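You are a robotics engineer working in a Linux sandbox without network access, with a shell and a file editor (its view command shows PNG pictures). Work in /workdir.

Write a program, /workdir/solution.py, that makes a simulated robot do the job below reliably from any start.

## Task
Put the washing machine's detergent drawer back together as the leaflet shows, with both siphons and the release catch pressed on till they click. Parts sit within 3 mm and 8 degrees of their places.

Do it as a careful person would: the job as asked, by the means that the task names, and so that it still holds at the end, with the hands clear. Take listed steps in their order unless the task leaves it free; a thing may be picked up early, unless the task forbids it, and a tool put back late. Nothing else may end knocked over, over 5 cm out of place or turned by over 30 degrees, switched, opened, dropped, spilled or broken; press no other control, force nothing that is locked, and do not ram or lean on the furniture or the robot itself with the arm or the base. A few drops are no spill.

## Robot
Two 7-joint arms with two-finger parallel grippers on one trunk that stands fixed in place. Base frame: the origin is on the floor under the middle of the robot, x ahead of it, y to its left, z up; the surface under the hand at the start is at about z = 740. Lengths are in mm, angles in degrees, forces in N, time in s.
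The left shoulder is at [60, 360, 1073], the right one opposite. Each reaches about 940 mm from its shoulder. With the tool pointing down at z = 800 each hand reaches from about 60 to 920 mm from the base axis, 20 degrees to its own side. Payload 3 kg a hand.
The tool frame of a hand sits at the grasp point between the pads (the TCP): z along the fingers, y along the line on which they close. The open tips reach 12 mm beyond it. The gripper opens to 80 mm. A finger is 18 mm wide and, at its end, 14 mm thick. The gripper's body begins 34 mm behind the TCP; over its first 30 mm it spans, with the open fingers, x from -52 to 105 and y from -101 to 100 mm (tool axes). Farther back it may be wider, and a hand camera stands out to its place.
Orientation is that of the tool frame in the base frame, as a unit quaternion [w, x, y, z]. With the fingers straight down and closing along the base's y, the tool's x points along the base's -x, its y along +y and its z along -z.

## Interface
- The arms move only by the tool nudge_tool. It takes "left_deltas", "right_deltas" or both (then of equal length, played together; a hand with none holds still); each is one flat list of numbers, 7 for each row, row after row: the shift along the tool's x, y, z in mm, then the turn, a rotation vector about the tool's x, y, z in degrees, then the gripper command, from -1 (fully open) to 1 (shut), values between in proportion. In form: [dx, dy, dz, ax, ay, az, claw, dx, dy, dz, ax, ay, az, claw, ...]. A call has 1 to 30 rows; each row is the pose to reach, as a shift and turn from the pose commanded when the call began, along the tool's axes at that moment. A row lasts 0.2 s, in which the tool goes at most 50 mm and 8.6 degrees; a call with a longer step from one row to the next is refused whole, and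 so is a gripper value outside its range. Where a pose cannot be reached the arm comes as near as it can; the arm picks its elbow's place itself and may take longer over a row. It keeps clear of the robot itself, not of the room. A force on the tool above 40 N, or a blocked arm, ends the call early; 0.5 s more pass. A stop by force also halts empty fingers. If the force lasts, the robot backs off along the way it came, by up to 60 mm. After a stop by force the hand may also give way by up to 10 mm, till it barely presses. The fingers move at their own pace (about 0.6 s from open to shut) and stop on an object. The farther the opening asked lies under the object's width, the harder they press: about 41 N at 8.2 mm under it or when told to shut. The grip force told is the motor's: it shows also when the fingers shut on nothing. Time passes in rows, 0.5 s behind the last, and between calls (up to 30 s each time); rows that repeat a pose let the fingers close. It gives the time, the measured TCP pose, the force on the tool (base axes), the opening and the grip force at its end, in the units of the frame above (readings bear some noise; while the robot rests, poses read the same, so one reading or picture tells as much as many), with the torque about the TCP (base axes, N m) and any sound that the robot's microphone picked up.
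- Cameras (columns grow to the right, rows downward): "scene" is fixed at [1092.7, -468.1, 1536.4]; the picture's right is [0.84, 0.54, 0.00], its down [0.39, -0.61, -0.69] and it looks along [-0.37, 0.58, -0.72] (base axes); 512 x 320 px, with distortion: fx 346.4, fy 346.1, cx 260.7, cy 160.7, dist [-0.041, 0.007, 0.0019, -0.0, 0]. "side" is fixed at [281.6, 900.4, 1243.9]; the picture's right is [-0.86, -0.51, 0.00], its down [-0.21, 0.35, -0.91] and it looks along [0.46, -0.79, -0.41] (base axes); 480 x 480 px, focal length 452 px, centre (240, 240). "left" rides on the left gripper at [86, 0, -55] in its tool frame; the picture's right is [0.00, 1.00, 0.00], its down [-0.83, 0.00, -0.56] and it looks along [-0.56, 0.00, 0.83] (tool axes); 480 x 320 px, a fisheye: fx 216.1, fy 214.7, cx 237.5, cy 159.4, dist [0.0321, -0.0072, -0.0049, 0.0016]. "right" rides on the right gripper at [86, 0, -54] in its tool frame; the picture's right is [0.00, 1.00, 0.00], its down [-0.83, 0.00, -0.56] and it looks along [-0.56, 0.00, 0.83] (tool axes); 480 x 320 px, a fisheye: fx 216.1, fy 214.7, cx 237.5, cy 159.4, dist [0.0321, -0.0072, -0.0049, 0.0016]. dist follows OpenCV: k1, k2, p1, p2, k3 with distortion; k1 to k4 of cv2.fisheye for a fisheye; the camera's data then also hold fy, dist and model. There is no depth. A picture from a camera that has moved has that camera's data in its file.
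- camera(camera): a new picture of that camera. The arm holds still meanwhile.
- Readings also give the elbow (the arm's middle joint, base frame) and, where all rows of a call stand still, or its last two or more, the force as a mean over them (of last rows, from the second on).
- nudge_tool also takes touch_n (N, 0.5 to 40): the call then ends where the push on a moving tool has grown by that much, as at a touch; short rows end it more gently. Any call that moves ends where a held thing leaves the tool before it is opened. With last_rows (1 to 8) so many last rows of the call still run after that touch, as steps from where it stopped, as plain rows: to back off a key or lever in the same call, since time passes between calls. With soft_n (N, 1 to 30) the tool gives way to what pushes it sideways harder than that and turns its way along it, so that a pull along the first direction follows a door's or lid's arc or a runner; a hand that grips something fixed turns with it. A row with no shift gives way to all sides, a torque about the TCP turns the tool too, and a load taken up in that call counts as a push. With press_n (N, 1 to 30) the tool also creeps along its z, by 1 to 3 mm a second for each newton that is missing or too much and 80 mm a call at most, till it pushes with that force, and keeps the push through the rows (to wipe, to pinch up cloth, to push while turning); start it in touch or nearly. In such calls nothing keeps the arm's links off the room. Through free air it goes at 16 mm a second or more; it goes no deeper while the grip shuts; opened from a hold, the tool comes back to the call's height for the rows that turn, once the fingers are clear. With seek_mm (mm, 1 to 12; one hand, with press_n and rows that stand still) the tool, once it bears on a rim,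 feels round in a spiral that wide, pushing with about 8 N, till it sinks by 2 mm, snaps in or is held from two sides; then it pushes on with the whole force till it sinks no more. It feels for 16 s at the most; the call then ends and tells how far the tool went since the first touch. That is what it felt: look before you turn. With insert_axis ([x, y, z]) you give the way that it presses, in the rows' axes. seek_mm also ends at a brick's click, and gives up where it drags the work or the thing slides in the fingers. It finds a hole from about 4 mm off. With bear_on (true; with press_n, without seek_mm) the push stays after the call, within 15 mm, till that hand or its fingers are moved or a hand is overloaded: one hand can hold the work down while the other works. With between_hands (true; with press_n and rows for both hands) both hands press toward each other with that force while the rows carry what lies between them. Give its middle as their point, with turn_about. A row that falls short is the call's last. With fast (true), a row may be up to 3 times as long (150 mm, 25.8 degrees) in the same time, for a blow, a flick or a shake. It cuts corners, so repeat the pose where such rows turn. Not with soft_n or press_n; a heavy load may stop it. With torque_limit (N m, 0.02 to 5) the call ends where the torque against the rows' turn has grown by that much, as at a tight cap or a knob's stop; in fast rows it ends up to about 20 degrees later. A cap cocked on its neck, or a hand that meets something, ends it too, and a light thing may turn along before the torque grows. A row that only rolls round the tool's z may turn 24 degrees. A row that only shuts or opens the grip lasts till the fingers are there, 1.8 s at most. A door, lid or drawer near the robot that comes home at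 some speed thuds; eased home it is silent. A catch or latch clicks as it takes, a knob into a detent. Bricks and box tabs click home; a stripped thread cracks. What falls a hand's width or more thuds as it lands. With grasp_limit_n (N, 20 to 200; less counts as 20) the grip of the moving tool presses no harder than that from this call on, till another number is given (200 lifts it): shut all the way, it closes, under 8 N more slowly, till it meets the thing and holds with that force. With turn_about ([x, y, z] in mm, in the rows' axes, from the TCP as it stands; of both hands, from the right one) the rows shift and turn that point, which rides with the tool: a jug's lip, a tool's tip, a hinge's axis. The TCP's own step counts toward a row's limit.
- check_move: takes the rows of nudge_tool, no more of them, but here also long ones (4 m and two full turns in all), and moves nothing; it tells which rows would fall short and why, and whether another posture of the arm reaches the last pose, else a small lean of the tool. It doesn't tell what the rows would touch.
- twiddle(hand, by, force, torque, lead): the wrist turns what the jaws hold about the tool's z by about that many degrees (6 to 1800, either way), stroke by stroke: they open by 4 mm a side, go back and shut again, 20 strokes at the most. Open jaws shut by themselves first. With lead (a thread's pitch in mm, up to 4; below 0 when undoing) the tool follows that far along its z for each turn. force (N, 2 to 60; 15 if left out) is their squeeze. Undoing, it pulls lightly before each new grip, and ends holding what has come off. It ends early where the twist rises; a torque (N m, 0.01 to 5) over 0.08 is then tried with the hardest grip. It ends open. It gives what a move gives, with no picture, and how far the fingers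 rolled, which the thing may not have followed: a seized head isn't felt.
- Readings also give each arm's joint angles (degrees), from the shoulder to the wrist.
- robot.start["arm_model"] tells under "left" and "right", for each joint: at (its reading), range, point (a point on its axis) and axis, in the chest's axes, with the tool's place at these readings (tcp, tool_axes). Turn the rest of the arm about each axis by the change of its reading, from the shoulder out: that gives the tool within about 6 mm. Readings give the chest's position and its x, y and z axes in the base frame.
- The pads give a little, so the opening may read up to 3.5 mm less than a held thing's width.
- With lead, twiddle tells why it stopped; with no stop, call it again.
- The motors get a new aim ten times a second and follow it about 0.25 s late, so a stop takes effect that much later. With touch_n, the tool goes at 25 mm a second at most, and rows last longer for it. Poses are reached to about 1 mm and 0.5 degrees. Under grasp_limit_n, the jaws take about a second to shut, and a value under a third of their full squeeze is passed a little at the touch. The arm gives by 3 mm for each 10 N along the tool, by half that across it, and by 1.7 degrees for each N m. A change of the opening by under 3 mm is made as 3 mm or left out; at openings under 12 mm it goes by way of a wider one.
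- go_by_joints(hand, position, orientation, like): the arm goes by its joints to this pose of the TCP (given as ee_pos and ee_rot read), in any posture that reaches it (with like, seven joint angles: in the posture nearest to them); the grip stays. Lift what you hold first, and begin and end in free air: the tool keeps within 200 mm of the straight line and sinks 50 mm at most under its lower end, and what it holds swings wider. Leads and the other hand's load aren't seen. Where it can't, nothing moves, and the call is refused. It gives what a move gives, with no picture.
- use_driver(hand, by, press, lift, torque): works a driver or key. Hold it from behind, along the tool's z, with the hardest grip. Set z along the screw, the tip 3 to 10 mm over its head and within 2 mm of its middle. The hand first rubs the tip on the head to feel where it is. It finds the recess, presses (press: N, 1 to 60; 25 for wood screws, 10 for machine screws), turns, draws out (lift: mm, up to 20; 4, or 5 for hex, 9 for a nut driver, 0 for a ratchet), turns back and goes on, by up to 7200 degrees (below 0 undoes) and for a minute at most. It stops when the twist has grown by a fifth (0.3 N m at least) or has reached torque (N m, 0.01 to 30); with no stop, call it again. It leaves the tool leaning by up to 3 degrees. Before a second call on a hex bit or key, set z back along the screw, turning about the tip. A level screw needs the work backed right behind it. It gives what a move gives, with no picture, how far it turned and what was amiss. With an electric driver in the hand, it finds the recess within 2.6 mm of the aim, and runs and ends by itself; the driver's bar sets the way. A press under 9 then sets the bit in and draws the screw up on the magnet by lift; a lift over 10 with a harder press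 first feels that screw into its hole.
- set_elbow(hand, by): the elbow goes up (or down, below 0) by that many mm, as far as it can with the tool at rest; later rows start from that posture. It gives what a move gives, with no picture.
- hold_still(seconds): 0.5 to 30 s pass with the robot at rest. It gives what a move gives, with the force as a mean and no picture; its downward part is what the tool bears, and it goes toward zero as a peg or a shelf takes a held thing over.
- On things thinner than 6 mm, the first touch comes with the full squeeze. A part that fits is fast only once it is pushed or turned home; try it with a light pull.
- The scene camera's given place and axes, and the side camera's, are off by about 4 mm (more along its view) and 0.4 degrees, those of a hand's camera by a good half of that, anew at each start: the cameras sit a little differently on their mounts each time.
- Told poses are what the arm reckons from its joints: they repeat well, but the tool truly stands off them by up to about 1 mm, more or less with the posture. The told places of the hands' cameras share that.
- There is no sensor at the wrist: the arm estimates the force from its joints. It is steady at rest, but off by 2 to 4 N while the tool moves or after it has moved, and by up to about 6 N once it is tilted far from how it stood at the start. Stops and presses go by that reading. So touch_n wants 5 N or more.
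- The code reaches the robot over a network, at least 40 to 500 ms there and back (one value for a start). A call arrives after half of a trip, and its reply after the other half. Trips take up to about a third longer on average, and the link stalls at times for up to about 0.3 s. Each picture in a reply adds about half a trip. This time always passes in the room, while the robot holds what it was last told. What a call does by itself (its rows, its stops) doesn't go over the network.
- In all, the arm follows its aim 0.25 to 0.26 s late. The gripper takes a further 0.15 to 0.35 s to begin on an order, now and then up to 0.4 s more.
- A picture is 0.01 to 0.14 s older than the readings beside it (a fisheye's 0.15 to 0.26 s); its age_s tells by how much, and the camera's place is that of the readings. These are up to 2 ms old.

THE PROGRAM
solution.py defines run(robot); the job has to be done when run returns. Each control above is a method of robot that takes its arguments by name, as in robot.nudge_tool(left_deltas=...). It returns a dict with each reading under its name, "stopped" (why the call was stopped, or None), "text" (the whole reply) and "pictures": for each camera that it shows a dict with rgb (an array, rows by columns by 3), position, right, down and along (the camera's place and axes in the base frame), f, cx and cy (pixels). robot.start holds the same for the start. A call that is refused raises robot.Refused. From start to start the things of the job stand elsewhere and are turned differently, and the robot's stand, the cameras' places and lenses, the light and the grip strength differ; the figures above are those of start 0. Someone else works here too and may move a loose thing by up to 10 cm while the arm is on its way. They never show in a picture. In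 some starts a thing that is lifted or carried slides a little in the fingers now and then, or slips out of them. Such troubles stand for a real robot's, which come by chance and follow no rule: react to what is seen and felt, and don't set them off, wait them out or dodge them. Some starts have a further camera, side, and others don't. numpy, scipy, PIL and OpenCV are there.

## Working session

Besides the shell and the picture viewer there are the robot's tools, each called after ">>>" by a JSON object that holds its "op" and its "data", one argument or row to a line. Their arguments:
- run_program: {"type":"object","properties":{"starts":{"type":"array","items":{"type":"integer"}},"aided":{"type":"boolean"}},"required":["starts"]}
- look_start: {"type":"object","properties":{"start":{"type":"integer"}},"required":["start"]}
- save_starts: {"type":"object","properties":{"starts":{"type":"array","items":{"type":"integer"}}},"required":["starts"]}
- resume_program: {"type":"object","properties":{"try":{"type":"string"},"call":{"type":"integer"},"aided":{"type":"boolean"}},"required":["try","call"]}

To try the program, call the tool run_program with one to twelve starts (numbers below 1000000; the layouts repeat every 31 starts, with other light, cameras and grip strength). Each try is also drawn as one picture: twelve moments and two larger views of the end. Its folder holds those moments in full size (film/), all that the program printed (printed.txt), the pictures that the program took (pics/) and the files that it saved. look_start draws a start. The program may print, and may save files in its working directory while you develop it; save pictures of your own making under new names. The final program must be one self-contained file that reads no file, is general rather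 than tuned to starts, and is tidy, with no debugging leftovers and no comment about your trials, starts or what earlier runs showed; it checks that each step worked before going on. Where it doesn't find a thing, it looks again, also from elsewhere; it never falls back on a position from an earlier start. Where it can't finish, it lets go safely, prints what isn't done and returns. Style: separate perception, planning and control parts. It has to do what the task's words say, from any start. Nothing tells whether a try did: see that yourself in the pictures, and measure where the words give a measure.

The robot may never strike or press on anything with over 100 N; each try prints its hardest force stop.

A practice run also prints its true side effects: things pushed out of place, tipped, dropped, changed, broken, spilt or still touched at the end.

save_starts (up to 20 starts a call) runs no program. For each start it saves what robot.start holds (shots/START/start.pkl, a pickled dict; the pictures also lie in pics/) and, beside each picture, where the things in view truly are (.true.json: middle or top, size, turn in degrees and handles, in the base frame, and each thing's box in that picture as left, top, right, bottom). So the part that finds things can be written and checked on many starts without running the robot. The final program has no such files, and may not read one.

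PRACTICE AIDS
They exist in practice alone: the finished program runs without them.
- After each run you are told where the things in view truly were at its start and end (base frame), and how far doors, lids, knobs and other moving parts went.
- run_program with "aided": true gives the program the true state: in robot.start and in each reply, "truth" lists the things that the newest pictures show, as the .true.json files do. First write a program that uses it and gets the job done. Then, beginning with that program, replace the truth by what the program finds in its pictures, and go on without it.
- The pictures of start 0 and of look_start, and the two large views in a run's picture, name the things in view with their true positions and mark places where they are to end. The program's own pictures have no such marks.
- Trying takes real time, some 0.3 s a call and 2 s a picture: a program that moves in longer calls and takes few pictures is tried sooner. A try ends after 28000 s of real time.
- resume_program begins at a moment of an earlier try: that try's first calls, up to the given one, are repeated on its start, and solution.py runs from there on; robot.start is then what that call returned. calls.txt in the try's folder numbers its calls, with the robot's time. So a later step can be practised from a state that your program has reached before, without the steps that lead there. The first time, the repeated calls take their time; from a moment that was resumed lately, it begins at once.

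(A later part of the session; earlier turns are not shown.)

```bash
cd /workdir && sed -n 385,530p runs/026_start304/log.txt | sed 's/  */ /g' | cut -c1-330 | grep -v "snap [0-9]* [lr]"
```

```text
 [252] t=480.4 nudge r n=4 [897.5, -265.2, 813.0] F [-1.2, 2.0, 0.9] o 58.8 q [8, 66, -2, 59, -8, 33, -8]
-- track (release catch v55) -> True (<1423 c0.88 e0.55 s0.97> <1431 c0.89 e0.55 s0.97>) [901.9 -263.5 740.1 y-157.1 t0.0] err [-0.13 0.48 0.1 ] tilt 0 0.1s
 [254] t=482.4 nudge r n=4 [898.7, -264.9, 803.5] F [-1.6, 0.7, 0.3] o 58.8 q [8, 68, -2, 58, -8, 33, -7]
 [255] t=484.9 nudge r n=9 {'touch_n': 12} [898.9, -264.9, 768.8] F [0.4, 0.2, 0.3] o 58.8 q [8, 73, -2, 53, -8, 32, -7]
-- track (release catch v56) -> True (<1065 c0.84 e0.46 s0.82> <1081 c0.85 e0.46 s0.82>) [902.2 -263.3 739.8 y-156.5 t0.0] err [ 0.2 0.72 -0.16] tilt 0 0.1s
 [257] t=487.3 nudge r n=3 [898.9, -264.5, 769.1] F [-1.0, -0.5, -0.7] o 26.0 q [8, 73, -2, 53, -8, 32, -6]
-- choose_way (Hold(right release catch w26)) -> Way(1.8 [599.2 -53.9 767.8 y-50.8 t0.1] True None) 0.0s
== insert ([599.2 -53.9 767.8 y-50.8 t0.1])
 [258] t=489.3 nudge r n=6 [898.8, -264.5, 868.8] F [-2.1, 0.5, -2.1] o 26.0 q [8, 60, -2, 62, -8, 36, -7]
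 [259] t=492.8 go_by r n=0 {'like': [21.0, 30.0, 5.0, 107.0, 22.0, 50.0, -119.0]} [601.2, -56.5, 868.7] F [0.3, -0.6, -0.6] o 26.0 q [20, 30, 6, 107, 22, 50, -118]
 [260] t=494.3 nudge r n=4 [602.0, -56.5, 827.4] F [-1.7, 0.8, 1.5] o 26.0 q [20, 35, 6, 107, 22, 46, -120]
 [261] t=498.2 go_by l n=0 {'like': [17.0, 48.0, 5.0, 70.0, 22.0, 76.0, -123.0]} [704.2, 47.4, 917.7] F [-1.6, -1.0, -1.4] o 80.0 q [17, 48, 4, 70, 23, 76, -123]
 [262] t=499.1 nudge l n=1 [704.3, 47.8, 918.0] F [-1.3, -0.9, -1.4] o 80.0 q [17, 48, 4, 70, 23, 76, -123]
== line_up ([94.0 0.0 28.0 y0.0 t0.0] 18)
-- gauge (Hold(right release catch w26) (v57 v58)) -> True ((0.33 0.38 179) (climb 0.42 0.42) ((0.42 180 [-0.5 -0.1 0.6 -0. -0.9 -0.2] [0.3 0.2 0.3 0.5 0.7 0.5]) (0.66 1086 [-0.2 1. 0. -0. 0.1 -0.1] [0.1 0.2 0.2 0.1 0.1 0.1]) [ 0.4 -1.1 0.6 0. 0.1 -0. ])) [599.0 -53.3 797.7 y-50.7 t0.8] err [ 0.08 2.61 -0.28] tilt 12 1.8s
 [265] t=504.1 nudge r n=9 [601.8, -56.5, 815.9] F [-0.9, 0.5, 0.8] o 26.0 q [20, 36, 6, 106, 21, 44, -119]
== line_up ([94.0 0.0 28.0 y0.0 t0.0] 14.50)
-- gauge (Hold(right release catch w26) (v59 v60)) -> True ((0.31 0.33 174) (climb 0.41 0.44) ((0.42 172 [ 0.1 0.1 -0. -0.1 -1.1 -0.1] [0.4 0.2 0.3 0.5 0.7 0.5]) (0.65 1018 [ 0.1 -0.2 0.1 -0.1 0. -0. ] [0.2 0.2 0.2 0.1 0.1 0.1]) [ 0.2 -1.1 0.6 0. 0.1 0. ])) [598.8 -53.0 786.3 y-50.6 t1.0] err [-0.05 2.85 -0.69] tilt 12 2.1s
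 [268] t=509.2 nudge r n=8 [601.7, -56.4, 812.6] F [-1.7, 0.4, 1.7] o 25.9 q [21, 36, 6, 107, 21, 43, -118]
 [269] t=511.1 nudge r n=6 [602.3, -56.8, 810.1] F [-3.8, -2.2, 13.0] o 25.9 q [21, 37, 6, 107, 21, 43, -118]
 [270] t=512.2 nudge r n=2 [601.8, -56.5, 810.1] F [0.0, -0.9, 3.8] o 25.7 q [21, 36, 6, 107, 21, 43, -118]
 [271] t=517.3 nudge r n=3 {'press_n': 8, 'seek_mm': 2, 'insert_axis': [0.3032662972193403, -0.006309085142634757, 0.9528849607458049]} [603.9, -53.8, 799.8] F [-2.1, -0.2, 5.3] o 25.4 q [20, 38, 6, 106, 20, 42, -119] the right tool went since the first touch: [2.4, 2.4, -10.4] stopped in row 3 (right hand): it sank and bears ag
== push_home ([94.0 0.0 28.0 y0.0 t0.0] 2)
 [272] t=518.2 nudge r n=1 [604.4, -53.8, 798.3] F [-3.9, -0.6, 8.2] o 25.4 q [20, 38, 6, 106, 20, 42, -119]
 [273] t=519.3 nudge r n=2 [604.8, -53.6, 797.9] F [-4.1, -0.6, 11.6] o 25.4 q [20, 38, 6, 106, 20, 42, -119]
 [274] t=520.4 nudge r n=2 [604.9, -53.6, 797.7] F [-5.6, -1.5, 16.0] o 25.4 q [20, 39, 6, 106, 20, 42, -119]
 [275] t=521.6 nudge r n=2 [605.2, -53.4, 796.6] F [-7.2, -2.3, 20.5] o 25.4 q [20, 39, 6, 106, 20, 42, -119]
 [276] t=522.7 nudge r n=2 [605.8, -53.2, 796.8] F [-8.8, -2.5, 27.0] o 25.4 q [20, 39, 6, 105, 20, 42, -118]
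 [277] t=523.8 nudge r n=2 [605.9, -53.1, 796.8] F [-8.9, -2.7, 31.0] o 25.4 q [20, 39, 6, 105, 20, 42, -118]
 [278] t=524.9 nudge r n=2 [606.1, -53.0, 796.7] F [-11.9, -2.2, 37.4] o 25.4 q [20, 39, 6, 105, 20, 42, -119]
 [279] t=526.5 nudge r n=4 [605.3, -53.7, 796.8] F [0.7, 0.7, 4.7] o 25.4 q [20, 39, 7, 106, 20, 42, -118]
-- push_home ([94.0 0.0 28.0 y0.0 t0.0] 2) -> False (-1.05) 0.0s
 [280] t=528.2 nudge r n=3 [603.9, -53.8, 794.6] F [-1.0, 1.7, 1.8] o 35.4 q [20, 39, 7, 106, 20, 42, -118] heard: snap
 [281] t=529.9 nudge r n=5 [604.2, -54.0, 838.1] F [0.3, -0.2, -0.6] o 35.4 q [20, 34, 7, 107, 19, 46, -117]
-- sits (release catch (v61 v62) 2) -> False ((climb 0.55 0.59) (0.47 0.25 0.24 0.19 0.16) ((0.47 252 [-0.6 0.4 -1.5 0.1 0.5 -0. ] [0.3 0.3 0.2 0.7 0.7 0.7]) (0.58 1038 [ 1.2 -0.8 1.5 -0.1 -0. 0.3] [0.1 0.1 0.2 0.1 0.1 0.1])) 0.71 (2.15 0.49)) [599.5 -53.2 767.9 y-50.8 t0.4] err [-2.39 -0.23 -0.1 ] tilt 0 1.2s
 [284] t=535.4 go_by l n=0 {'like': [-11.0, -34.0, -1.0, 156.0, -0.0, 58.0, -11.0]} [399.2, 430.5, 1040.1] F [-0.5, -3.7, -0.3] o 80.0 q [-11, -35, 0, 156, 0, 58, -12]
 [285] t=536.4 nudge l n=1 [399.6, 430.3, 1040.0] F [-0.5, -3.4, -0.1] o 80.0 q [-11, -34, 0, 156, 0, 58, -12]
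== advance (release catch)
== pick (release catch)
-- choose_grasp (release catch) -> (Hold(right release catch w26) [599.5 -53.2 767.9 y-50.8 t0.4] [0.0 0.0 0.0 y0.0 t0.0]) 0.7s
 [286] t=538.4 nudge r n=3 [604.1, -54.0, 838.4] F [-1.2, 0.1, -0.9] o 35.4 q [20, 34, 7, 107, 19, 46, -117]
 [287] t=540.4 nudge r n=6 [600.2, -53.6, 841.4] F [0.4, 0.7, -1.1] o 35.4 q [32, 31, -3, 111, 2, 38, -101]
-- track (release catch v63) -> True (<315 c0.88 e0.60 s0.77> <315 c0.88 e0.60 s0.77>) [601.6 -52.2 767.6 y-50.6 t0.4] err [-0.3 0.81 -0.37] tilt 0 0.1s
 [289] t=542.3 nudge r n=4 [602.0, -52.8, 831.2] F [0.0, -0.2, 2.1] o 35.4 q [32, 32, -2, 111, 2, 37, -101]
 [290] t=544.8 nudge r n=9 {'touch_n': 12} [602.0, -51.9, 796.3] F [-0.1, 0.3, 1.0] o 35.4 q [33, 37, -3, 110, 4, 34, -102]
-- track (release catch v64) -> True (<1252 c0.97 e0.65 s0.86> <1255 c0.97 e0.64 s0.86>) [601.2 -51.8 767.8 y-51.1 t0.4] err [-0.75 1.18 -0.24] tilt 0 0.1s
 [292] t=547.0 nudge r n=3 [602.0, -51.8, 796.4] F [0.4, 0.4, 1.0] o 25.1 q [33, 37, -3, 110, 4, 34, -102]
-- choose_way (Hold(right release catch w26)) -> Way(0.2 [600.6 -53.7 769.8 y-50.6 t0.1] True None) 0.0s
== insert ([600.6 -53.7 769.8 y-50.6 t0.1])
 [293] t=548.7 nudge r n=4 [601.2, -52.1, 821.0] F [0.9, 0.5, -3.7] o 25.1 q [32, 34, -3, 110, 3, 36, -102]
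 [294] t=549.8 nudge r n=2 [600.5, -54.3, 828.3] F [0.5, 0.6, -4.3] o 25.1 q [32, 32, -3, 111, 3, 37, -102]
 [295] t=553.8 go_by l n=0 {'like': [17.0, 48.0, 5.0, 69.0, 22.0, 76.0, -123.0]} [705.0, 46.9, 919.0] F [-1.5, 2.8, -1.3] o 80.0 q [17, 48, 3, 69, 23, 77, -124]
 [296] t=554.7 nudge l n=1 [705.1, 47.4, 919.2] F [-1.6, 2.6, -1.0] o 80.0 q [17, 48, 3, 69, 23, 77, -123]
== line_up ([94.0 0.0 28.0 y0.0 t0.0] 18)
-- gauge (Hold(right release catch w26) (v65 v66)) -> False ((0.46 0.53 136) (climb 0.61 0.61) ((0.59 136 [ 3.7 -0.1 0.1 -0. -3.7 -1. ] [0.5 0.2 0.5 0.8 0.6 1. ]) (0.20 1021 [ 1.2 1. -0.4 0. 0.1 -0.8] [0.3 0.3 0.4 0.2 0.1 0.2]) [-0.4 -0.2 0.4 -0. -0. 0. ])) [600.2 -54.0 799.8 y-50.6 t0.1] err [-0.78 0.98 -0.24] tilt 0 0.7s
 [299] t=558.2 nudge r n=7 [600.9, -54.5, 908.7] F [0.3, 1.9, -4.3] o 25.1 q [32, 24, -2, 111, 2, 45, -102]
 [300] t=560.2 nudge r n=6 [601.4, -54.4, 928.4] F [-0.5, -0.3, -3.3] o 25.1 q [32, 22, -2, 110, 2, 48, -102]
!! SETBACK the shell and the release catch don't show clearly
== advance (release catch)
== find (shell)
 [301] t=563.5 go_by l n=0 {'like': [17.0, 9.0, 2.0, 126.0, 15.0, 45.0, -96.0]} [574.4, 158.3, 954.5] F [-0.8, 0.9, -0.5] o 80.0 q [19, 9, 0, 126, 15, 46, -97]
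 [302] t=564.5 nudge l n=1 [574.8, 158.1, 954.5] F [-0.9, 0.6, -0.5] o 80.0 q [19, 9, 0, 125, 15, 46, -97]
 [304] t=567.9 nudge l n=7 [573.8, 158.4, 1150.3] F [-1.0, 0.0, -1.8] o 80.0 q [18, -2, 0, 110, 11, 72, -91]
 [305] t=570.9 go_by l n=0 {'like': [41.0, -26.0, 5.0, 138.0, -23.0, 61.0, -1.0]} [402.1, 77.3, 1150.2] F [0.4, -0.1, -1.0] o 80.0 q [41, -26, 6, 137, -23, 61, -1]
 [306] t=573.0 nudge l n=7 [401.9, 77.0, 949.5] F [-0.6, 1.0, -0.6] o 80.0 q [34, -9, 9, 151, -40, 33, 20]
-- doubts (basket (v67 v68)) -> False [567.8 -249.6 741.5 y102.2 t0.2] err [-0.12 0.45 2.02] tilt 0 0.0s
-- doubts (gate (v67 v68)) -> False [772.3 -333.7 746.5 y100.8 t0.0] err [-1.67 0.29 0.96] tilt 0 0.0s
-- doubts (front panel (v67 v68)) -> False (<4087 c0.76 e0.52 s0.92>) [688.3 214.0 739.4 y175.3 t0.3] err [-2.05 -1.17 -0.59] tilt 0 0.1s
-- doubts (block (v67 v68)) -> False [778.5 -368.2 740.4 y100.5 t0.1] err [-1.51 -0.19 0.41] tilt 0 0.0s
-- doubts (sieve (v67 v68)) -> False [784.7 -402.1 745.5 y102.1 t0.0] err [-2.32 -0.12 0.05] tilt 0 0.0s
-- sightings (shell (v67 v68)) -> ([ 433.06 -150.42 760. ] [ 601.06 -150.42 760. ] [523.06 -6.42 760. ]) None 0.0s
-- locate (shell (v67 v68)) -> False (<2346 c0.20 e0.17 s0.54> <2802 c0.25 e0.16 s0.53> <2664 c0.25 e0.16 s0.54>) None 1.4s
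-- sightings (shell (v67 v68)) -> ([ 619.06 -150.42 790. ] [523.06 -18.42 790. ] [ 427.06 -150.42 762. ]) None 0.0s
 [308] t=578.8 nudge l n=8 [402.6, 78.3, 1199.4] F [-0.5, 0.4, -2.7] o 80.0 q [41, -28, 6, 131, -22, 68, -4]
 [309] t=584.5 nudge l n=24 [756.6, 17.4, 1053.1] F [-0.1, -0.3, 0.5] o 80.0 q [50, 46, -47, 68, 58, 74, -162]
 [311] t=587.2 nudge l n=4 [757.1, 17.8, 1123.2] F [-0.6, 0.1, -2.7] o 80.0 q [48, 46, -48, 60, 56, 81, -157]
 [312] t=590.9 go_by l n=0 {'like': [32.0, -20.0, -2.0, 140.0, 19.0, 39.0, -42.0]} [482.7, 87.6, 1123.7] F [1.5, -0.9, -1.8] o 80.0 q [33, -20, -2, 140, 18, 39, -42]
 [313] t=592.6 nudge l n=5 [483.4, 88.1, 993.6] F [-1.9, -0.6, -1.6] o 80.0 q [38, -8, -5, 148, 32, 20, -56]
 [315] t=596.9 nudge l n=5 [484.2, 88.8, 1123.7] F [-0.8, -0.5, -3.7] o 80.0 q [32, -20, -2, 139, 18, 39, -42]
 [316] t=599.4 go_by l n=0 {'like': [12.0, 22.0, 3.0, 84.0, 25.0, 76.0, -97.0]} [691.4, 114.3, 1123.0] F [-1.7, 0.1, -1.3] o 80.0 q [12, 22, 2, 83, 26, 76, -97]
 [317] t=601.1 nudge l n=5 [691.8, 114.5, 993.3] F [-1.4, 2.1, -0.8] o 80.0 q [12, 27, 4, 94, 28, 62, -104]
-- sightings (shell (v69 v70 v71)) -> ([ 445.06 -120.42 760. ] [ 553.06 -252.42 760. ] [523.06 23.58 760. ]) None 0.1s
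-- locate (shell (v69 v70 v71)) -> False (<5136 c0.36 e0.16 s0.63> <4784 c0.31 e0.17 s0.65> <4687 c0.31 e0.17 s0.66>) None 2.2s
 [319] t=606.1 nudge l n=7 [691.8, 114.1, 1202.3] F [-1.0, 2.1, -1.1] o 80.0 q [10, 23, 5, 71, 24, 87, -92]
 [320] t=608.2 go_by l n=0 {'like': [25.0, -10.0, -1.0, 112.0, 13.0, 72.0, -69.0]} [525.0, 103.8, 1202.2] F [-0.2, 1.3, -1.8] o 80.0 q [24, -10, 0, 112, 13, 72, -69]
 [321] t=610.5 nudge l n=8 [523.5, 103.9, 952.0] F [0.8, 0.8, -1.4] o 80.0 q [25, 4, 2, 134, 21, 37, -79]
 [323] t=613.4 nudge l n=8 [523.4, 103.7, 1202.7] F [-1.2, 0.5, -3.6] o 80.0 q [23, -10, 1, 112, 14, 72, -69]
 [324] t=616.5 go_by l n=0 {'like': [42.0, -35.0, 2.0, 137.0, -3.0, 65.0, 15.0]} [360.1, 77.2, 1202.2] F [1.0, -0.7, -2.7] o 80.0 q [41, -35, 3, 137, -2, 65, 14]
 [325] t=618.6 nudge l n=7 [360.3, 77.1, 1012.2] F [-1.5, 0.2, -1.7] o 80.0 q [39, -25, 5, 158, -2, 34, 16]
 [327] t=621.1 nudge l n=6 [359.9, 77.3, 1172.4] F [-0.8, -0.1, -1.5] o 80.0 q [41, -35, 3, 141, -2, 61, 14]
 [328] t=625.1 go_by l n=0 {'like': [17.0, 21.0, 2.0, 75.0, 12.0, 90.0, -117.0]} [658.3, 113.8, 1172.2] F [-0.3, 0.1, -1.6] o 80.0 q [18, 21, 0, 75, 12, 90, -117]
 [329] t=627.1 nudge l n=6 [656.8, 114.4, 1012.1] F [-0.1, 2.6, -0.6] o 80.0 q [18, 23, 1, 95, 13, 68, -121]
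-- sightings (shell (v72 v73 v74)) -> ([528.03 -18.42 760. ] [ 564.03 -180.42 760. ]) None 0.2s
-- locate (shell (v72 v73 v74)) -> False (<7690 c0.35 e0.20 s0.56> <7185 c0.27 e0.21 s0.55>) None 1.9s
 [331] t=633.0 nudge l n=8 [656.9, 115.0, 1234.0] F [-2.1, 0.3, -2.1] o 80.0 q [16, 24, 3, 62, 11, 100, -115]
 [332] t=637.7 nudge l n=20 [333.7, 12.9, 984.1] F [-2.8, 0.2, -0.4] o 80.0 q [25, -18, 29, 154, 21, 29, -24]
 [334] t=640.1 nudge l n=6 [294.8, -15.8, 984.6] F [0.0, 0.6, -2.4] o 80.0 q [22, -20, 40, 154, 18, 29, 2]
-- sightings (shell (v75 v76 v77)) -> ([606.03 23.58 760. ]) None 0.1s
-- locate (shell (v75 v76 v77)) -> False (<7529 c0.57 e0.25 s0.76>) None 0.9s
 [337] t=645.5 nudge l n=14 [400.2, 429.3, 1041.2] F [-2.2, -1.5, -1.1] o 80.0 q [-14, -34, 3, 156, 2, 59, -13]
 [339] t=648.3 go_by l n=0 {'like': [-2.0, 19.0, -0.0, 102.0, 0.0, 59.0, -67.0]} [700.0, 380.2, 1009.9] F [-1.9, -0.6, -1.6] o 80.0 q [-2, 19, 0, 102, 0, 59, -66]
 [340] t=649.2 nudge l n=1 [700.0, 380.2, 1009.9] F [-1.4, -0.3, -1.0] o 80.0 q [-2, 19, 0, 102, 0, 59, -67]
 [342] t=652.3 go_by l n=0 {'like': [11.0, 27.0, 0.0, 91.0, -0.0, 63.0, 11.0]} [730.1, 229.4, 1010.4] F [-1.8, -0.2, -2.0] o 80.0 q [12, 27, -1, 90, 0, 63, 11]
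 [343] t=653.4 nudge l n=1 [730.0, 229.6, 1010.4] F [-1.7, -0.3, -1.9] o 80.0 q [12, 27, -1, 90, 0, 63, 10]
!! SETBACK there is no clear way for the left hand
== advance (release catch)
== find (shell)
 [345] t=657.4 go_by l n=0 {'like': [-11.0, -34.0, -1.0, 156.0, -0.0, 58.0, -11.0]} [399.7, 429.7, 1040.0] F [-1.2, -0.2, -0.9] o 80.0 q [-11, -35, -1, 157, -1, 58, -11]
 [346] t=658.4 nudge l n=1 [399.8, 429.6, 1040.0] F [-1.3, -0.4, -1.1] o 80.0 q [-11, -34, -1, 156, -1, 58, -11]
 [348] t=661.3 go_by l n=0 {'like': [-2.0, 19.0, -0.0, 102.0, 0.0, 59.0, -67.0]} [700.2, 379.5, 1009.5] F [-1.3, 0.6, -0.3] o 80.0 q [-2, 19, 0, 102, 0, 59, -67]
 [349] t=662.2 nudge l n=1 [700.0, 379.7, 1009.8] F [-1.2, 0.7, -0.1] o 80.0 q [-2, 19, 0, 102, 0, 59, -67]
 [351] t=665.3 go_by l n=0 {'like': [11.0, 27.0, 0.0, 91.0, -0.0, 63.0, 11.0]} [730.6, 229.8, 1009.5] F [-0.4, 0.3, -1.2] o 80.0 q [12, 27, -2, 90, 1, 63, 11]
 [352] t=666.3 nudge l n=1 [730.1, 229.9, 1009.7] F [-1.4, -0.1, -2.1] o 80.0 q [12, 27, -2, 90, 1, 63, 11]
!! SETBACK there is no clear way for the left hand
== advance (release catch)
== find (shell)
 [354] t=670.5 go_by l n=0 {'like': [-11.0, -34.0, -1.0, 156.0, -0.0, 58.0, -11.0]} [399.4, 429.5, 1040.3] F [-0.8, -1.1, -2.0] o 80.0 q [-11, -35, -1, 156, 0, 58, -11]
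```

```bash
cd /workdir && sed -n 560,676p runs/026_start306/log.txt | sed 's/  */ /g' | cut -c1-260 | grep -v "snap [0-9]* [lr]" | grep -v "^ \[" ; echo ......; sed -n 1215,1262p runs/026_start306/log.txt | sed 's/  */ /g' | cut -c1-260 | grep -v "snap [0-9]* [lr]"
```

```text
-- sightings (sieve (v82 v83 v84) 40) -> ([ 890.48 -167.96 748. ]) None 0.1s
-- scrutinise (sieve (v82 v83 v84)) -> True (<4687 c0.85 e0.57 s0.85> <4687 c0.85 e0.57 s0.85> <4696 c0.85 e0.57 s0.85> <4157 c0.75 e0.34 s0.75>) [867.7 -185.5 741.6 y34.3 t84.7] err [ 0.12 0.5 -0.8 ] tilt 85 6.7s
== pick (sieve)
-- choose_grasp (sieve) -> (Hold(right sieve w45) [867.7 -185.5 741.6 y34.3 t84.7] [-4.0 0.0 0.0 y0.0 t0.0]) 3.7s
-- track (sieve v85) -> True (<1997 c0.78 e0.65 s0.81> <2020 c0.79 e0.65 s0.81>) [868.2 -185.4 742.0 y34.1 t84.7] err [ 0.6 0.57 -0.33] tilt 85 0.1s
-- track (sieve v86) -> True (<554 c0.61 e0.65 s0.81> <557 c0.61 e0.66 s0.81>) [868.2 -185.3 742.0 y34.4 t84.6] err [ 0.62 0.73 -0.35] tilt 85 0.1s
-- choose_way (Hold(right sieve w45)) -> Way(24.0 [546.3 -39.9 933.3 y45.7 t75.8] False Hold(left sieve w12)) 3.4s
== hand_over ([546.3 -39.9 933.3 y45.7 t75.8] Hold(left sieve w12))
!! SETBACK the sieve slipped out of the fingers
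== advance (sieve)
== find (sieve)
-- doubts (shell (v87 v88)) -> False (<11848 c0.76 e0.73 s0.84>) [516.8 20.5 739.9 y94.5 t0.2] err [ 0.37 0.47 -0.16] tilt 0 0.2s
-- doubts (basket (v87 v88)) -> False [857.3 -558.5 740.8 y158.5 t0.3] err [-1.8 1.46 1.31] tilt 0 0.0s
-- doubts (gate (v87 v88)) -> False [864.0 -308.6 746.2 y56.5 t0.1] err [-0.93 0.45 0.72] tilt 0 0.0s
-- doubts (front panel (v87 v88)) -> False [556.0 323.3 740.1 y106.1 t0.1] err [-0.59 -0.2 0.09] tilt 0 0.0s
-- doubts (block (v87 v88)) -> False [843.1 -336.2 739.2 y54.0 t0.1] err [-1.9 0.77 -0.83] tilt 0 0.0s
-- sightings (sieve (v87 v88)) -> () None 0.0s
-- sightings (sieve (v89 v90 v91) 40) -> ([ 804.51 -316.51 790. ]) None 0.1s
-- scrutinise (sieve (v89 v90 v91)) -> False (<20 c0.35 e0.15 s0.07>) None 7.0s
-- sightings (sieve (v92 v93 v94) 40) -> () None 0.1s
-- scrutinise (sieve (v92 v93 v94)) -> False (<0 c-0.00 e0.12 s0.00>) None 6.5s
-- doubts (shell (v95 v96 v97 v98 v99 v100 v101 v102 v103 v104)) -> False (<12706 c0.89 e0.71 s0.92>) [516.8 20.5 739.9 y94.5 t0.2] err [ 0.37 0.47 -0.16] tilt 0 0.2s
-- doubts (basket (v95 v96 v97 v98 v99 v100 v101 v102 v103 v104)) -> False (<1848 c0.90 e0.67 s0.96>) [857.3 -558.5 740.8 y158.5 t0.3] err [-1.8 1.46 1.31] tilt 0 0.2s
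-- doubts (gate (v95 v96 v97 v98 v99 v100 v101 v102 v103 v104)) -> False (<597 c0.90 e0.56 s0.83>) [864.0 -308.6 746.2 y56.5 t0.1] err [-0.93 0.45 0.72] tilt 0 0.1s
-- doubts (front panel (v95 v96 v97 v98 v99 v100 v101 v102 v103 v104)) -> False (<3812 c0.75 e0.51 s0.79>) [556.0 323.3 740.1 y106.1 t0.1] err [-0.59 -0.2 0.09] tilt 0 0.2s
-- doubts (block (v95 v96 v97 v98 v99 v100 v101 v102 v103 v104)) -> False (<2675 c0.59 e0.64 s0.75>) [843.1 -336.2 739.2 y54.0 t0.1] err [-1.9 0.77 -0.83] tilt 0 0.1s
-- sightings (sieve (v95 v96 v97 v98 v99 v100 v101 v102 v103 v104) None) -> () None 0.4s
-- sightings (sieve (v105 v106 v107) 40) -> ([ 804.51 -316.51 790. ]) None 0.1s
-- scrutinise (sieve (v105 v106 v107)) -> False (<20 c0.35 e0.12 s0.07>) None 7.3s
-- sightings (sieve (v108 v109 v110) 40) -> () None 0.1s
-- scrutinise (sieve (v108 v109 v110)) -> False (<0 c-0.01 e0.11 s0.00>) None 6.8s
!! SETBACK the sieve is not to be seen
== advance (sieve)
......
 [855] t=1713.1 nudge r n=7 [566.9, 22.5, 930.8] F [0.8, -0.1, -1.2] o 11.2 q [31, 28, 6, 99, 3, 61, 30] stops so far: 2, the hardest at 47 N
 [856] t=1715.0 nudge r n=6 [566.5, 22.3, 950.7] F [0.8, -1.3, -1.2] o 11.2 q [31, 27, 6, 98, 3, 64, 30] stops so far: 2, the hardest at 47 N
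!! SETBACK the shell and the gate don't show clearly
== advance (gate)
== find (shell)
 [857] t=1717.8 nudge l n=6 [519.9, 197.6, 911.9] F [0.4, -0.9, -1.9] o 80.0 q [13, 4, 2, 141, 45, 36, -112] stops so far: 2, the hardest at 47 N
 [859] t=1723.3 nudge l n=12 [331.1, 41.1, 906.4] F [0.8, 2.2, -1.6] o 80.0 q [118, 33, -53, 125, 163, -34, -136] stops so far: 2, the hardest at 47 N
-- doubts (basket (v231 v232)) -> False [857.3 -558.5 740.8 y158.5 t0.3] err [-1.8 1.46 1.31] tilt 0 0.0s
-- doubts (front panel (v231 v232)) -> False [556.0 323.3 740.1 y106.1 t0.1] err [-0.59 -0.2 0.09] tilt 0 0.0s
-- doubts (block (v231 v232)) -> False [843.1 -336.2 739.2 y54.0 t0.1] err [-1.9 0.77 -0.83] tilt 0 0.0s
-- sightings (shell (v231 v232)) -> ([442.61 66.28 760. ] [478.61 -95.72 760. ] [598.61 114.28 760. ]) None 0.1s
-- locate (shell (v231 v232)) -> True (<10474 c0.70 e0.55 s0.64>) [526.4 19.7 741.3 y94.5 t0.1] err [-1.09 0.69 1.27] tilt 0 0.6s
-- choose_way (Hold(right gate w12)) -> Way(0.3 [575.3 23.5 744.9 y-85.5 t0.1] True None) 0.0s
== insert ([575.3 23.5 744.9 y-85.5 t0.1])
 [861] t=1727.1 nudge l n=5 [330.7, 42.9, 945.5] F [1.6, 0.0, -2.9] o 80.0 q [128, 30, -65, 127, 165, -34, -141] stops so far: 2, the hardest at 47 N
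!! SETBACK there is no clear way for the left hand
== advance (gate)
-- choose_way (Hold(right gate w12)) -> Way(46.9 [568.5 -280.0 743.9 y-90.3 t10.1] False None) 1.3s
== put_down ([568.5 -280.0 743.9 y-90.3 t10.1])
 [862] t=1731.0 nudge r n=6 [566.4, 22.4, 1064.7] F [-0.2, 0.1, -2.4] o 11.2 q [30, 21, 6, 90, 4, 78, 31] stops so far: 2, the hardest at 47 N
 [863] t=1733.7 go_by r n=0 {'like': [8.0, -7.0, 1.0, 127.0, 0.0, 59.0, 9.0]} [560.3, -279.1, 1064.4] F [0.5, -1.6, -1.1] o 11.2 q [14, -6, -5, 127, -1, 59, 10] stops so far: 2, the hardest at 47 N
 [864] t=1737.2 nudge r n=10 [559.3, -281.1, 814.6] F [1.5, -2.6, -1.5] o 11.2 q [8, 20, 1, 136, 0, 24, 9] stops so far: 2, the hardest at 47 N
-- gauge (Hold(right gate w12) (v233)) -> True ((0.72 0.80 82) ((0.75 82 [ 0.2 0.1 0.1 -0.4 0.8 0. ] [0.7 0.2 0.5 0.2 0.8 0.4]))) [566.9 -280.6 761.6 y-90.4 t9.3] err [ 0.3 0.19 -1.26] tilt 6 0.2s
 [866] t=1739.4 nudge r n=5 {'touch_n': 15} [560.0, -280.2, 801.1] F [-1.1, -0.5, -0.2] o 11.2 q [9, 22, 0, 136, -1, 21, 10] stops so far: 2, the hardest at 47 N
 [867] t=1741.1 nudge r n=4 [560.6, -280.1, 794.7] F [0.2, -0.9, -0.5] o 11.2 q [9, 24, 0, 136, -2, 20, 10] stops so far: 2, the hardest at 47 N
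 [868] t=1742.2 nudge r n=2 [560.7, -280.2, 794.7] F [-0.7, -1.2, 4.5] o 11.2 q [9, 24, 0, 135, -2, 20, 10] stops so far: 2, the hardest at 47 N
 [869] t=1743.3 nudge r n=2 [560.9, -280.1, 794.7] F [-0.8, -1.4, 10.5] o 11.2 q [9, 24, 0, 135, -2, 20, 10] stops so far: 2, the hardest at 47 N
 [870] t=1744.4 nudge r n=2 [560.4, -280.1, 794.7] F [0.2, -0.9, 0.1] o 11.2 q [9, 24, 0, 136, -2, 20, 10] stops so far: 2, the hardest at 47 N
 [871] t=1746.2 nudge r n=3 [560.4, -280.1, 794.7] F [-0.6, -1.7, -0.1] o 21.3 q [9, 24, 0, 136, -2, 20, 11] stops so far: 2, the hardest at 47 N
 [872] t=1747.9 nudge r n=5 [560.3, -280.2, 840.3] F [1.0, -0.7, -0.5] o 21.3 q [9, 17, 0, 137, -1, 26, 10] stops so far: 2, the hardest at 47 N
-- track (gate v234) -> False (<-43 c0.11 e0.14 s0.65> <554 c0.35 e0.08 s0.71>) [568.5 -280.0 743.9 y-90.3 t10.1] err [-2.46 20.01 27. ] tilt 85 0.1s
!! SETBACK the gate is not where it was
== advance (gate)
== find (gate)
 [874] t=1750.8 nudge r n=3 [560.3, -280.1, 840.1] F [1.0, -0.7, -0.6] o 79.6 q [9, 17, 0, 137, -1, 26, 10] stops so far: 2, the hardest at 47 N
 [875] t=1753.1 go_by r n=0 {'like': [-11.0, -34.0, -1.0, 156.0, -0.0, 58.0, -11.0]} [399.4, -430.1, 1040.4] F [-0.3, 1.0, -0.1] o 79.6 q [-11, -35, -1, 156, -1, 58, -11] stops so far: 2, the hardest at 47 N
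 [876] t=1754.1 nudge r n=1 [399.8, -430.1, 1040.2] F [0.0, 1.3, 0.0] o 79.6 q [-11, -34, -1, 156, -1, 58, -11] stops so far: 2, the hardest at 47 N
!! SETBACK there is no clear way for the left hand
== advance (gate)
== find (gate)
!! SETBACK there is no clear way for the left hand
== advance (gate)
== find (gate)
!! SETBACK there is no clear way for the left hand
```

```bash
cd /workdir && cat src/25_search.py
```

```text
class Patch:
    """A level piece of the room as one view shows it: how far each cell speaks for a tint or against it.

    others are (shape, pose, tint) of known things. Cells on those of a like tint or of none say nothing,
    and cells on the rest say nothing against it. Bluish things look pale where they blur into the table."""
    NEUTRAL = 0.4

    def __init__(self, view, tint, centre, half, cell, others):
        self.eye, self.centre, self.cell = view.eye, np.asarray(centre, float), cell
        grid = level_grid(centre, half, cell)
        self.size = grid.shape[:2]
        coarse = cv2.resize(grid, None, fx=1 / 3, fy=1 / 3, interpolation=cv2.INTER_AREA)
        distance, height = np.linalg.norm(self.eye - coarse, axis=2), self.eye[2] - self.centre[2]
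        seen = view.sees(coarse.reshape(-1, 3), margin=4).reshape(distance.shape) & (height > 0.27 * distance)
        weight = seen * (height / 250 * (250 / distance) ** 3).clip(0, 1.5)
        self.weight = cv2.resize(weight.astype(np.float32), self.size[::-1])
        self.value = sample(view.share(tint), view.project(grid)[0]) / np.float32(255) - self.NEUTRAL
        for shape, pose, other in others:
            if np.linalg.norm(apply(pose, shape.middle) - centre) < shape.radius + np.max(half) * 1.5 + 100:
                covered = cv2.dilate(self.silhouette(shape, pose, self.size), np.ones((3, 3), np.uint8)) > 0
                alike = other is None or not View.TINTS[tint].isdisjoint(View.TINTS[other])
                alike |= tint == "pale" and other in ("sky", "blue", "purple")
                self.weight[covered & ((self.value < 0) | alike)] = 0

    def silhouette(self, shape, pose, size):
        mask = np.zeros(size, np.uint8)
        for hull in shape.hulls:
            rays = apply(pose, hull) - self.eye
            points = self.eye + rays * (self.centre[2] - self.eye[2]) / np.minimum(rays[:, 2:], -5)
            cells = (points - self.centre)[:, :2] / self.cell + (np.array(size[::-1]) - 1) / 2
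            cv2.fillConvexPoly(mask, cv2.convexHull(np.round(cells.clip(-3000, 3000) * 8).astype(np.int32)), 1, shift=3)
        return mask


@dataclass
class Guess:
    """A pose of a thing, with the evidence of its tint, how much more of that tint its silhouette shows than the
    margin around it, the part of its edges that the pictures show, and the part that has its tint on the inside."""
    pose: np.ndarray
    evidence: float
    contrast: float = 0.0
    edges: float = 0.0
    skin: float = 0.0

    @property
    def merit(self):
        return self.evidence * (self.edges * self.skin + 0.02) ** 2

    @property
    def sound(self):
        return self.contrast > 0.25 and self.edges > 0.31 and self.skin > 0.2


def patches_around(thing, poses, reach, views, others, grain=1.0):
    """What the views show within reach of a thing, with the cells' size and how many of them the thing may cover."""
    shape, corners = thing.shape, np.vstack([apply(pose, thing.shape.corners) for pose in poses])
    cell = grain * max(1.2, shape.radius / 35)
    half = int((shape.radius + np.ptp(corners[:, 2])) / cell)
    middle, extent = apply(poses[0], shape.middle), (half + np.ceil(reach / cell)) * cell
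    patches = [Patch(view, thing.tint, middle, extent, cell, others)
               for view in views if view.project(corners)[1].any()]
    return patches, cell, 2 * half + 1


def slide(thing, poses, reach, views, others, rises=(0,), grain=1.0):
    """For each of some poses with about the same middle, the best guess within reach and at one of the rises."""
    patches, cell, size = patches_around(thing, poses, reach, views, others, grain)
    sights = [patch.eye - patch.centre for patch in patches]
    parallaxes = [[np.round(sight[1::-1] / (sight[2] - rise) * rise / cell).astype(int) for sight in sights]
                  for rise in rises]
    guesses = []
    for pose in poses:
        masks = [patch.silhouette(thing.shape, pose, (size, size)).astype(np.float32) for patch in patches]
        maps = [cv2.matchTemplate(patch.value * patch.weight, mask, cv2.TM_CCORR)
                for patch, mask in zip(patches, masks)]
        evidence = np.array([sum((np.roll(*pair, (0, 1)) for pair in zip(maps, row)), np.zeros((1, 1)))
                             for row in parallaxes])
        level, *cells = np.unravel_index(evidence.argmax(), evidence.shape)
        row, column = (np.array(cells) - evidence.shape[1] // 2) * cell
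        guesses.append(Guess(shift(column, row, rises[level]) @ pose, evidence.max() * cell ** 2))
    return guesses


def appraise(thing, pose, views, others):
    """How well the views' tints agree with a thing at pose."""
    patches, cell, _ = patches_around(thing, [pose], 8, views, others)
    sums = np.zeros((2, 2))
    for patch in patches:
        outside = cv2.distanceTransform(1 - patch.silhouette(thing.shape, pose, patch.size), cv2.DIST_L2, 3)
        for k, cells in enumerate((outside == 0, (outside > 2) & (outside < 7))):
            sums[k] += patch.weight[cells] @ (patch.value[cells] + Patch.NEUTRAL), patch.weight[cells].sum()
    inner, outer = sums[:, 0] / (sums[:, 1] + 5)
    return Guess(pose, (sums[0, 0] - Patch.NEUTRAL * sums[0, 1]) * cell ** 2, inner - outer)


def poll(tint, low, high, height, views, others, cell):
    """A level grid between the corners low and high, and how far the views agree that each point shows the tint."""
    centre, half = (*np.add(low, high) / 2, height), np.abs(np.subtract(high, low)) / 2 + cell
    patches = [Patch(view, tint, centre, half, cell, others) for view in views]
    votes = sum(patch.value * patch.weight for patch in patches) / (sum(patch.weight for patch in patches) + 0.1)
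    return level_grid(centre, half, cell), votes


def table_top(views):
    """The near right and the far left corner of the table."""
    grid, votes = poll("table", (280, -950), (1100, 950), TABLE, views, [], 10)
    xs, ys = grid[0, :, 0], grid[:, 0, 1]
    off_x = xs[np.percentile(votes[np.abs(ys) < 400], 70, axis=0) < 0.1]
    off_y = ys[np.percentile(votes[:, (xs > 440) & (xs < 900)], 65, axis=1) < 0.1]
    return (np.array([off_x[off_x < 500].max(initial=xs[0]), off_y[off_y < -400].max(initial=ys[0])]),
            np.array([xs[-1], off_y[off_y > 400].min(initial=ys[-1])]))


def blobs(thing, low, high, heights, views, others):
    """A few places between the corners low and high, at those heights, where the views agree on the thing's tint."""
    cell, places = 6, []
    grids, votes = zip(*(poll(thing.tint, low, high, TABLE + height, views, others, cell) for height in heights))
    grids = np.array(grids)
    blur = 0.25 * thing.shape.radius / cell
    votes = np.array([cv2.GaussianBlur(np.maximum(level, -0.1), (0, 0), blur) for level in votes])
    while len(places) < 3 and votes.max() > 0.02:
        places.append(grids[np.unravel_index(votes.argmax(), votes.shape)])
        votes[np.linalg.norm((grids - places[-1])[..., :2], axis=3) < thing.shape.radius + 15] = -1
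    return places


def best_views(views, place, count=3):
    """The views that show the surroundings of a place best."""
    points = place + 25 * circle(8)
    return sorted(views, key=lambda view: np.linalg.norm(view.eye - place) / (view.sees(points).mean() + 0.01))[:count]


def spun(pose, shape, angle, axis=Z):
    """The pose turned about an axis through the shape's middle."""
    middle = apply(pose, shape.middle)
    return shift(middle) @ turn(axis, angle) @ shift(-middle) @ pose


def on_level(shape, pose, play=5.0, tilt=0.2):
    """The unknown pose of a thing that rests about at pose."""
    pivot = shift(apply(pose, shape.middle))
    return Unknown(pivot, (play, play, max(0.8, 2 * tilt), tilt, tilt, play), inverse(pivot) @ pose, shape)


def upright(pose):
    """The nearest pose that stands level on the table."""
    return shift(*pose[:2, 3], TABLE) @ turn(Z, heading(pose[:3, 0]))


def least_quality(shape):
    """The part of a shape's edges that a view has to confirm; the shell's parallel walls fit some also elsewhere."""
    return 0.41 if shape is SHELL else 0.28


def climb(body, views, others, steps):
    """The body, or a clearly better fit a few small steps away; edges that run side by side make for false fits."""
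    steps, best = np.array(steps, float), body
    for _ in range(5):
        rivals = [Unknown(best.pivot @ twist(step), np.maximum(1.5 * steps, body.sigma), body.tail, body.shape)
                  for step in (*np.diag(steps), *np.diag(-steps)) if step.any()]
        for rival in rivals:
            fit([rival], views, others, spans=(3, 2, 1.5, 1.5))
        rival = max(rivals, key=lambda rival: rival.quality)
        if rival.quality < best.quality + 0.012:
            break
        best = rival
    LAST.append(("climb", body.quality, best.quality))
    return best if best.quality > body.quality + 0.03 + 0.7 / np.sqrt(body.count + 5) else body


def skin(thing, pose, views, others):
    """The part of a thing's visible edges that has its tint on the inside."""
    shares = []
    for view in views:
        points, _, across, contour, _ = thing.shape.outline(apply(inverse(pose), view.eye))
        points = apply(pose, points - 1.5 * across * contour[:, None])
        shares += list(sample(view.share(thing.tint), view.project(points[None])[0])[0][view.sees(points, others)])
    return np.mean(shares or 0) / 255


def polish(thing, pose, views, others, play=5.0, tilt=0.2):
    """The guess that comes of fitting the thing's edges, beginning at pose."""
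    body = on_level(thing.shape, pose, play, tilt)
    fit([body], views, others, spans=(6, 5, 4, 3, 2, 1.5, 1.5))
    guess = appraise(thing, body.pose, views, others)
    guess.edges, guess.skin = body.quality, skin(thing, body.pose, views, others)
    return guess


def bore_side(pose, view, others):
    """Above zero where the view shows a siphon's bore at its bottom, below zero where at its top.

    An end has the bore if it gets lighter outward, on nearly all sides, at the bore's radius rather than at its rim."""
    side = 1 if apply(inverse(pose), view.eye)[2] < 0 else -1
    end = (0, 0, SIPHON.size[2] * (side < 0))
    offset = view.eye - apply(pose, end)
    facing = -side * unit(offset) @ pose[:3, 2]
    if facing < 0.5 or view.sees(apply(pose, end + 7 * circle(16)), others).mean() < 0.9:
        return 0.0
    centres = level_grid(end, 1.5, 0.75).reshape(-1, 1, 3)
    rings = np.array([sample(view.lab, view.project(apply(pose, centres + radius * circle(16)))[0])[..., 0]
                      for radius in (3.5, 6, 7.5)])
    inner, outer = np.diff(rings, axis=0) / (rings[1:] + 5)
    step = np.percentile(inner - 0.6 * np.maximum(outer, 0), 30, axis=1).max()
    LAST.append(("bore", side, facing, np.linalg.norm(offset), step))
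    return side * np.clip(step / 0.06 - 1, -1, 1) * min(1, facing * 250 / np.linalg.norm(offset)) ** 3


def refine(thing, pose, reach, views, others):
    """The best guess for a thing that lies within reach of pose and is turned by a few degrees at most."""
    guesses = slide(thing, [spun(pose, thing.shape, angle) for angle in range(-9, 10, 3)], reach, views, others)
    return polish(thing, max(guesses, key=lambda guess: guess.evidence).pose, views, others)


def search(thing, place, views, others):
    """The best guess for a thing that rests near place, in any of its ways."""
    shape, guesses = thing.shape, []
    for k, rest in enumerate(thing.rests):
        pose = shift(*place[:2], TABLE + (0 if thing.stands or k else SLOT_FLOOR)) @ rest
        span = 360 / thing.fold if abs(rest[2, 2]) > 0.999 else 360
        poses = [spun(pose, shape, angle) for angle in np.arange(0, span, 12)]
        found = slide(thing, poses, 0.6 * shape.radius + 8, views, others)
        best = int(np.argmax([guess.evidence for guess in found]))
        guesses += [found[best], found[best - len(found) // 2]] if span == 360 else [found[best]]
    most = max(guess.evidence for guess in guesses)
    poses = [guess.pose for guess in guesses if guess.evidence >= most - 0.3 * abs(most)]
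    guesses = [refine(thing, pose, 0.1 * shape.radius + 3, views, others) for pose in poses]
    return max(guesses, key=lambda guess: guess.merit)


def search_askew(thing, place, views, others):
    """Guesses for a thing near place that may lie in any way, on or against other things."""
    shape, downs = thing.shape, sphere(100)
    tilts = [tipping(down) @ shift(-shape.middle) for down in downs[heading(downs.T) % 360 < 360 / thing.fold]]
    poses = [shift(*place[:2], TABLE + 26) @ turn(Z, angle) @ tilt for tilt in tilts for angle in range(0, 360, 15)]
    found = slide(thing, poses, shape.radius + 10, views, others, rises=range(-20, 33, 4), grain=2)
    starts, guesses = [], []
    for guess in sorted(found, key=lambda guess: -guess.evidence):
        twins = guess.pose @ np.array(thing.twins)
        if len(starts) < 14 and not any(apart(twin, start)[1] < 28 for start in starts for twin in twins):
            starts.append(guess.pose)
    for pose in starts:
        for angle in (9, 5):
            poses = [pose, *(spun(pose, shape, angle, axis) for axis in sphere(16))]
            found = slide(thing, poses, 8, views, others, rises=(0, -2, 2, -4, 4))
            pose = max(found, key=lambda guess: guess.evidence).pose
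        guesses.append(polish(thing, pose, views, others, tilt=3))
    return guesses


def plausibility(thing, pose, solids, usual=True):
    """A factor that is low where a thing would stick in the table or other solids, or lie askew without support."""
    gap = thing.shape.blocks(pose @ np.array(thing.twins)).gaps(as_blocks(solids), 10).min(1).max()
    depth = max(0, -gap, TABLE - apply(pose, thing.shape.corners)[:, 2].min())
    return (1 if usual else 0.77 if gap < 5 else 0.5) / (1 + (depth / 4) ** 2)
```

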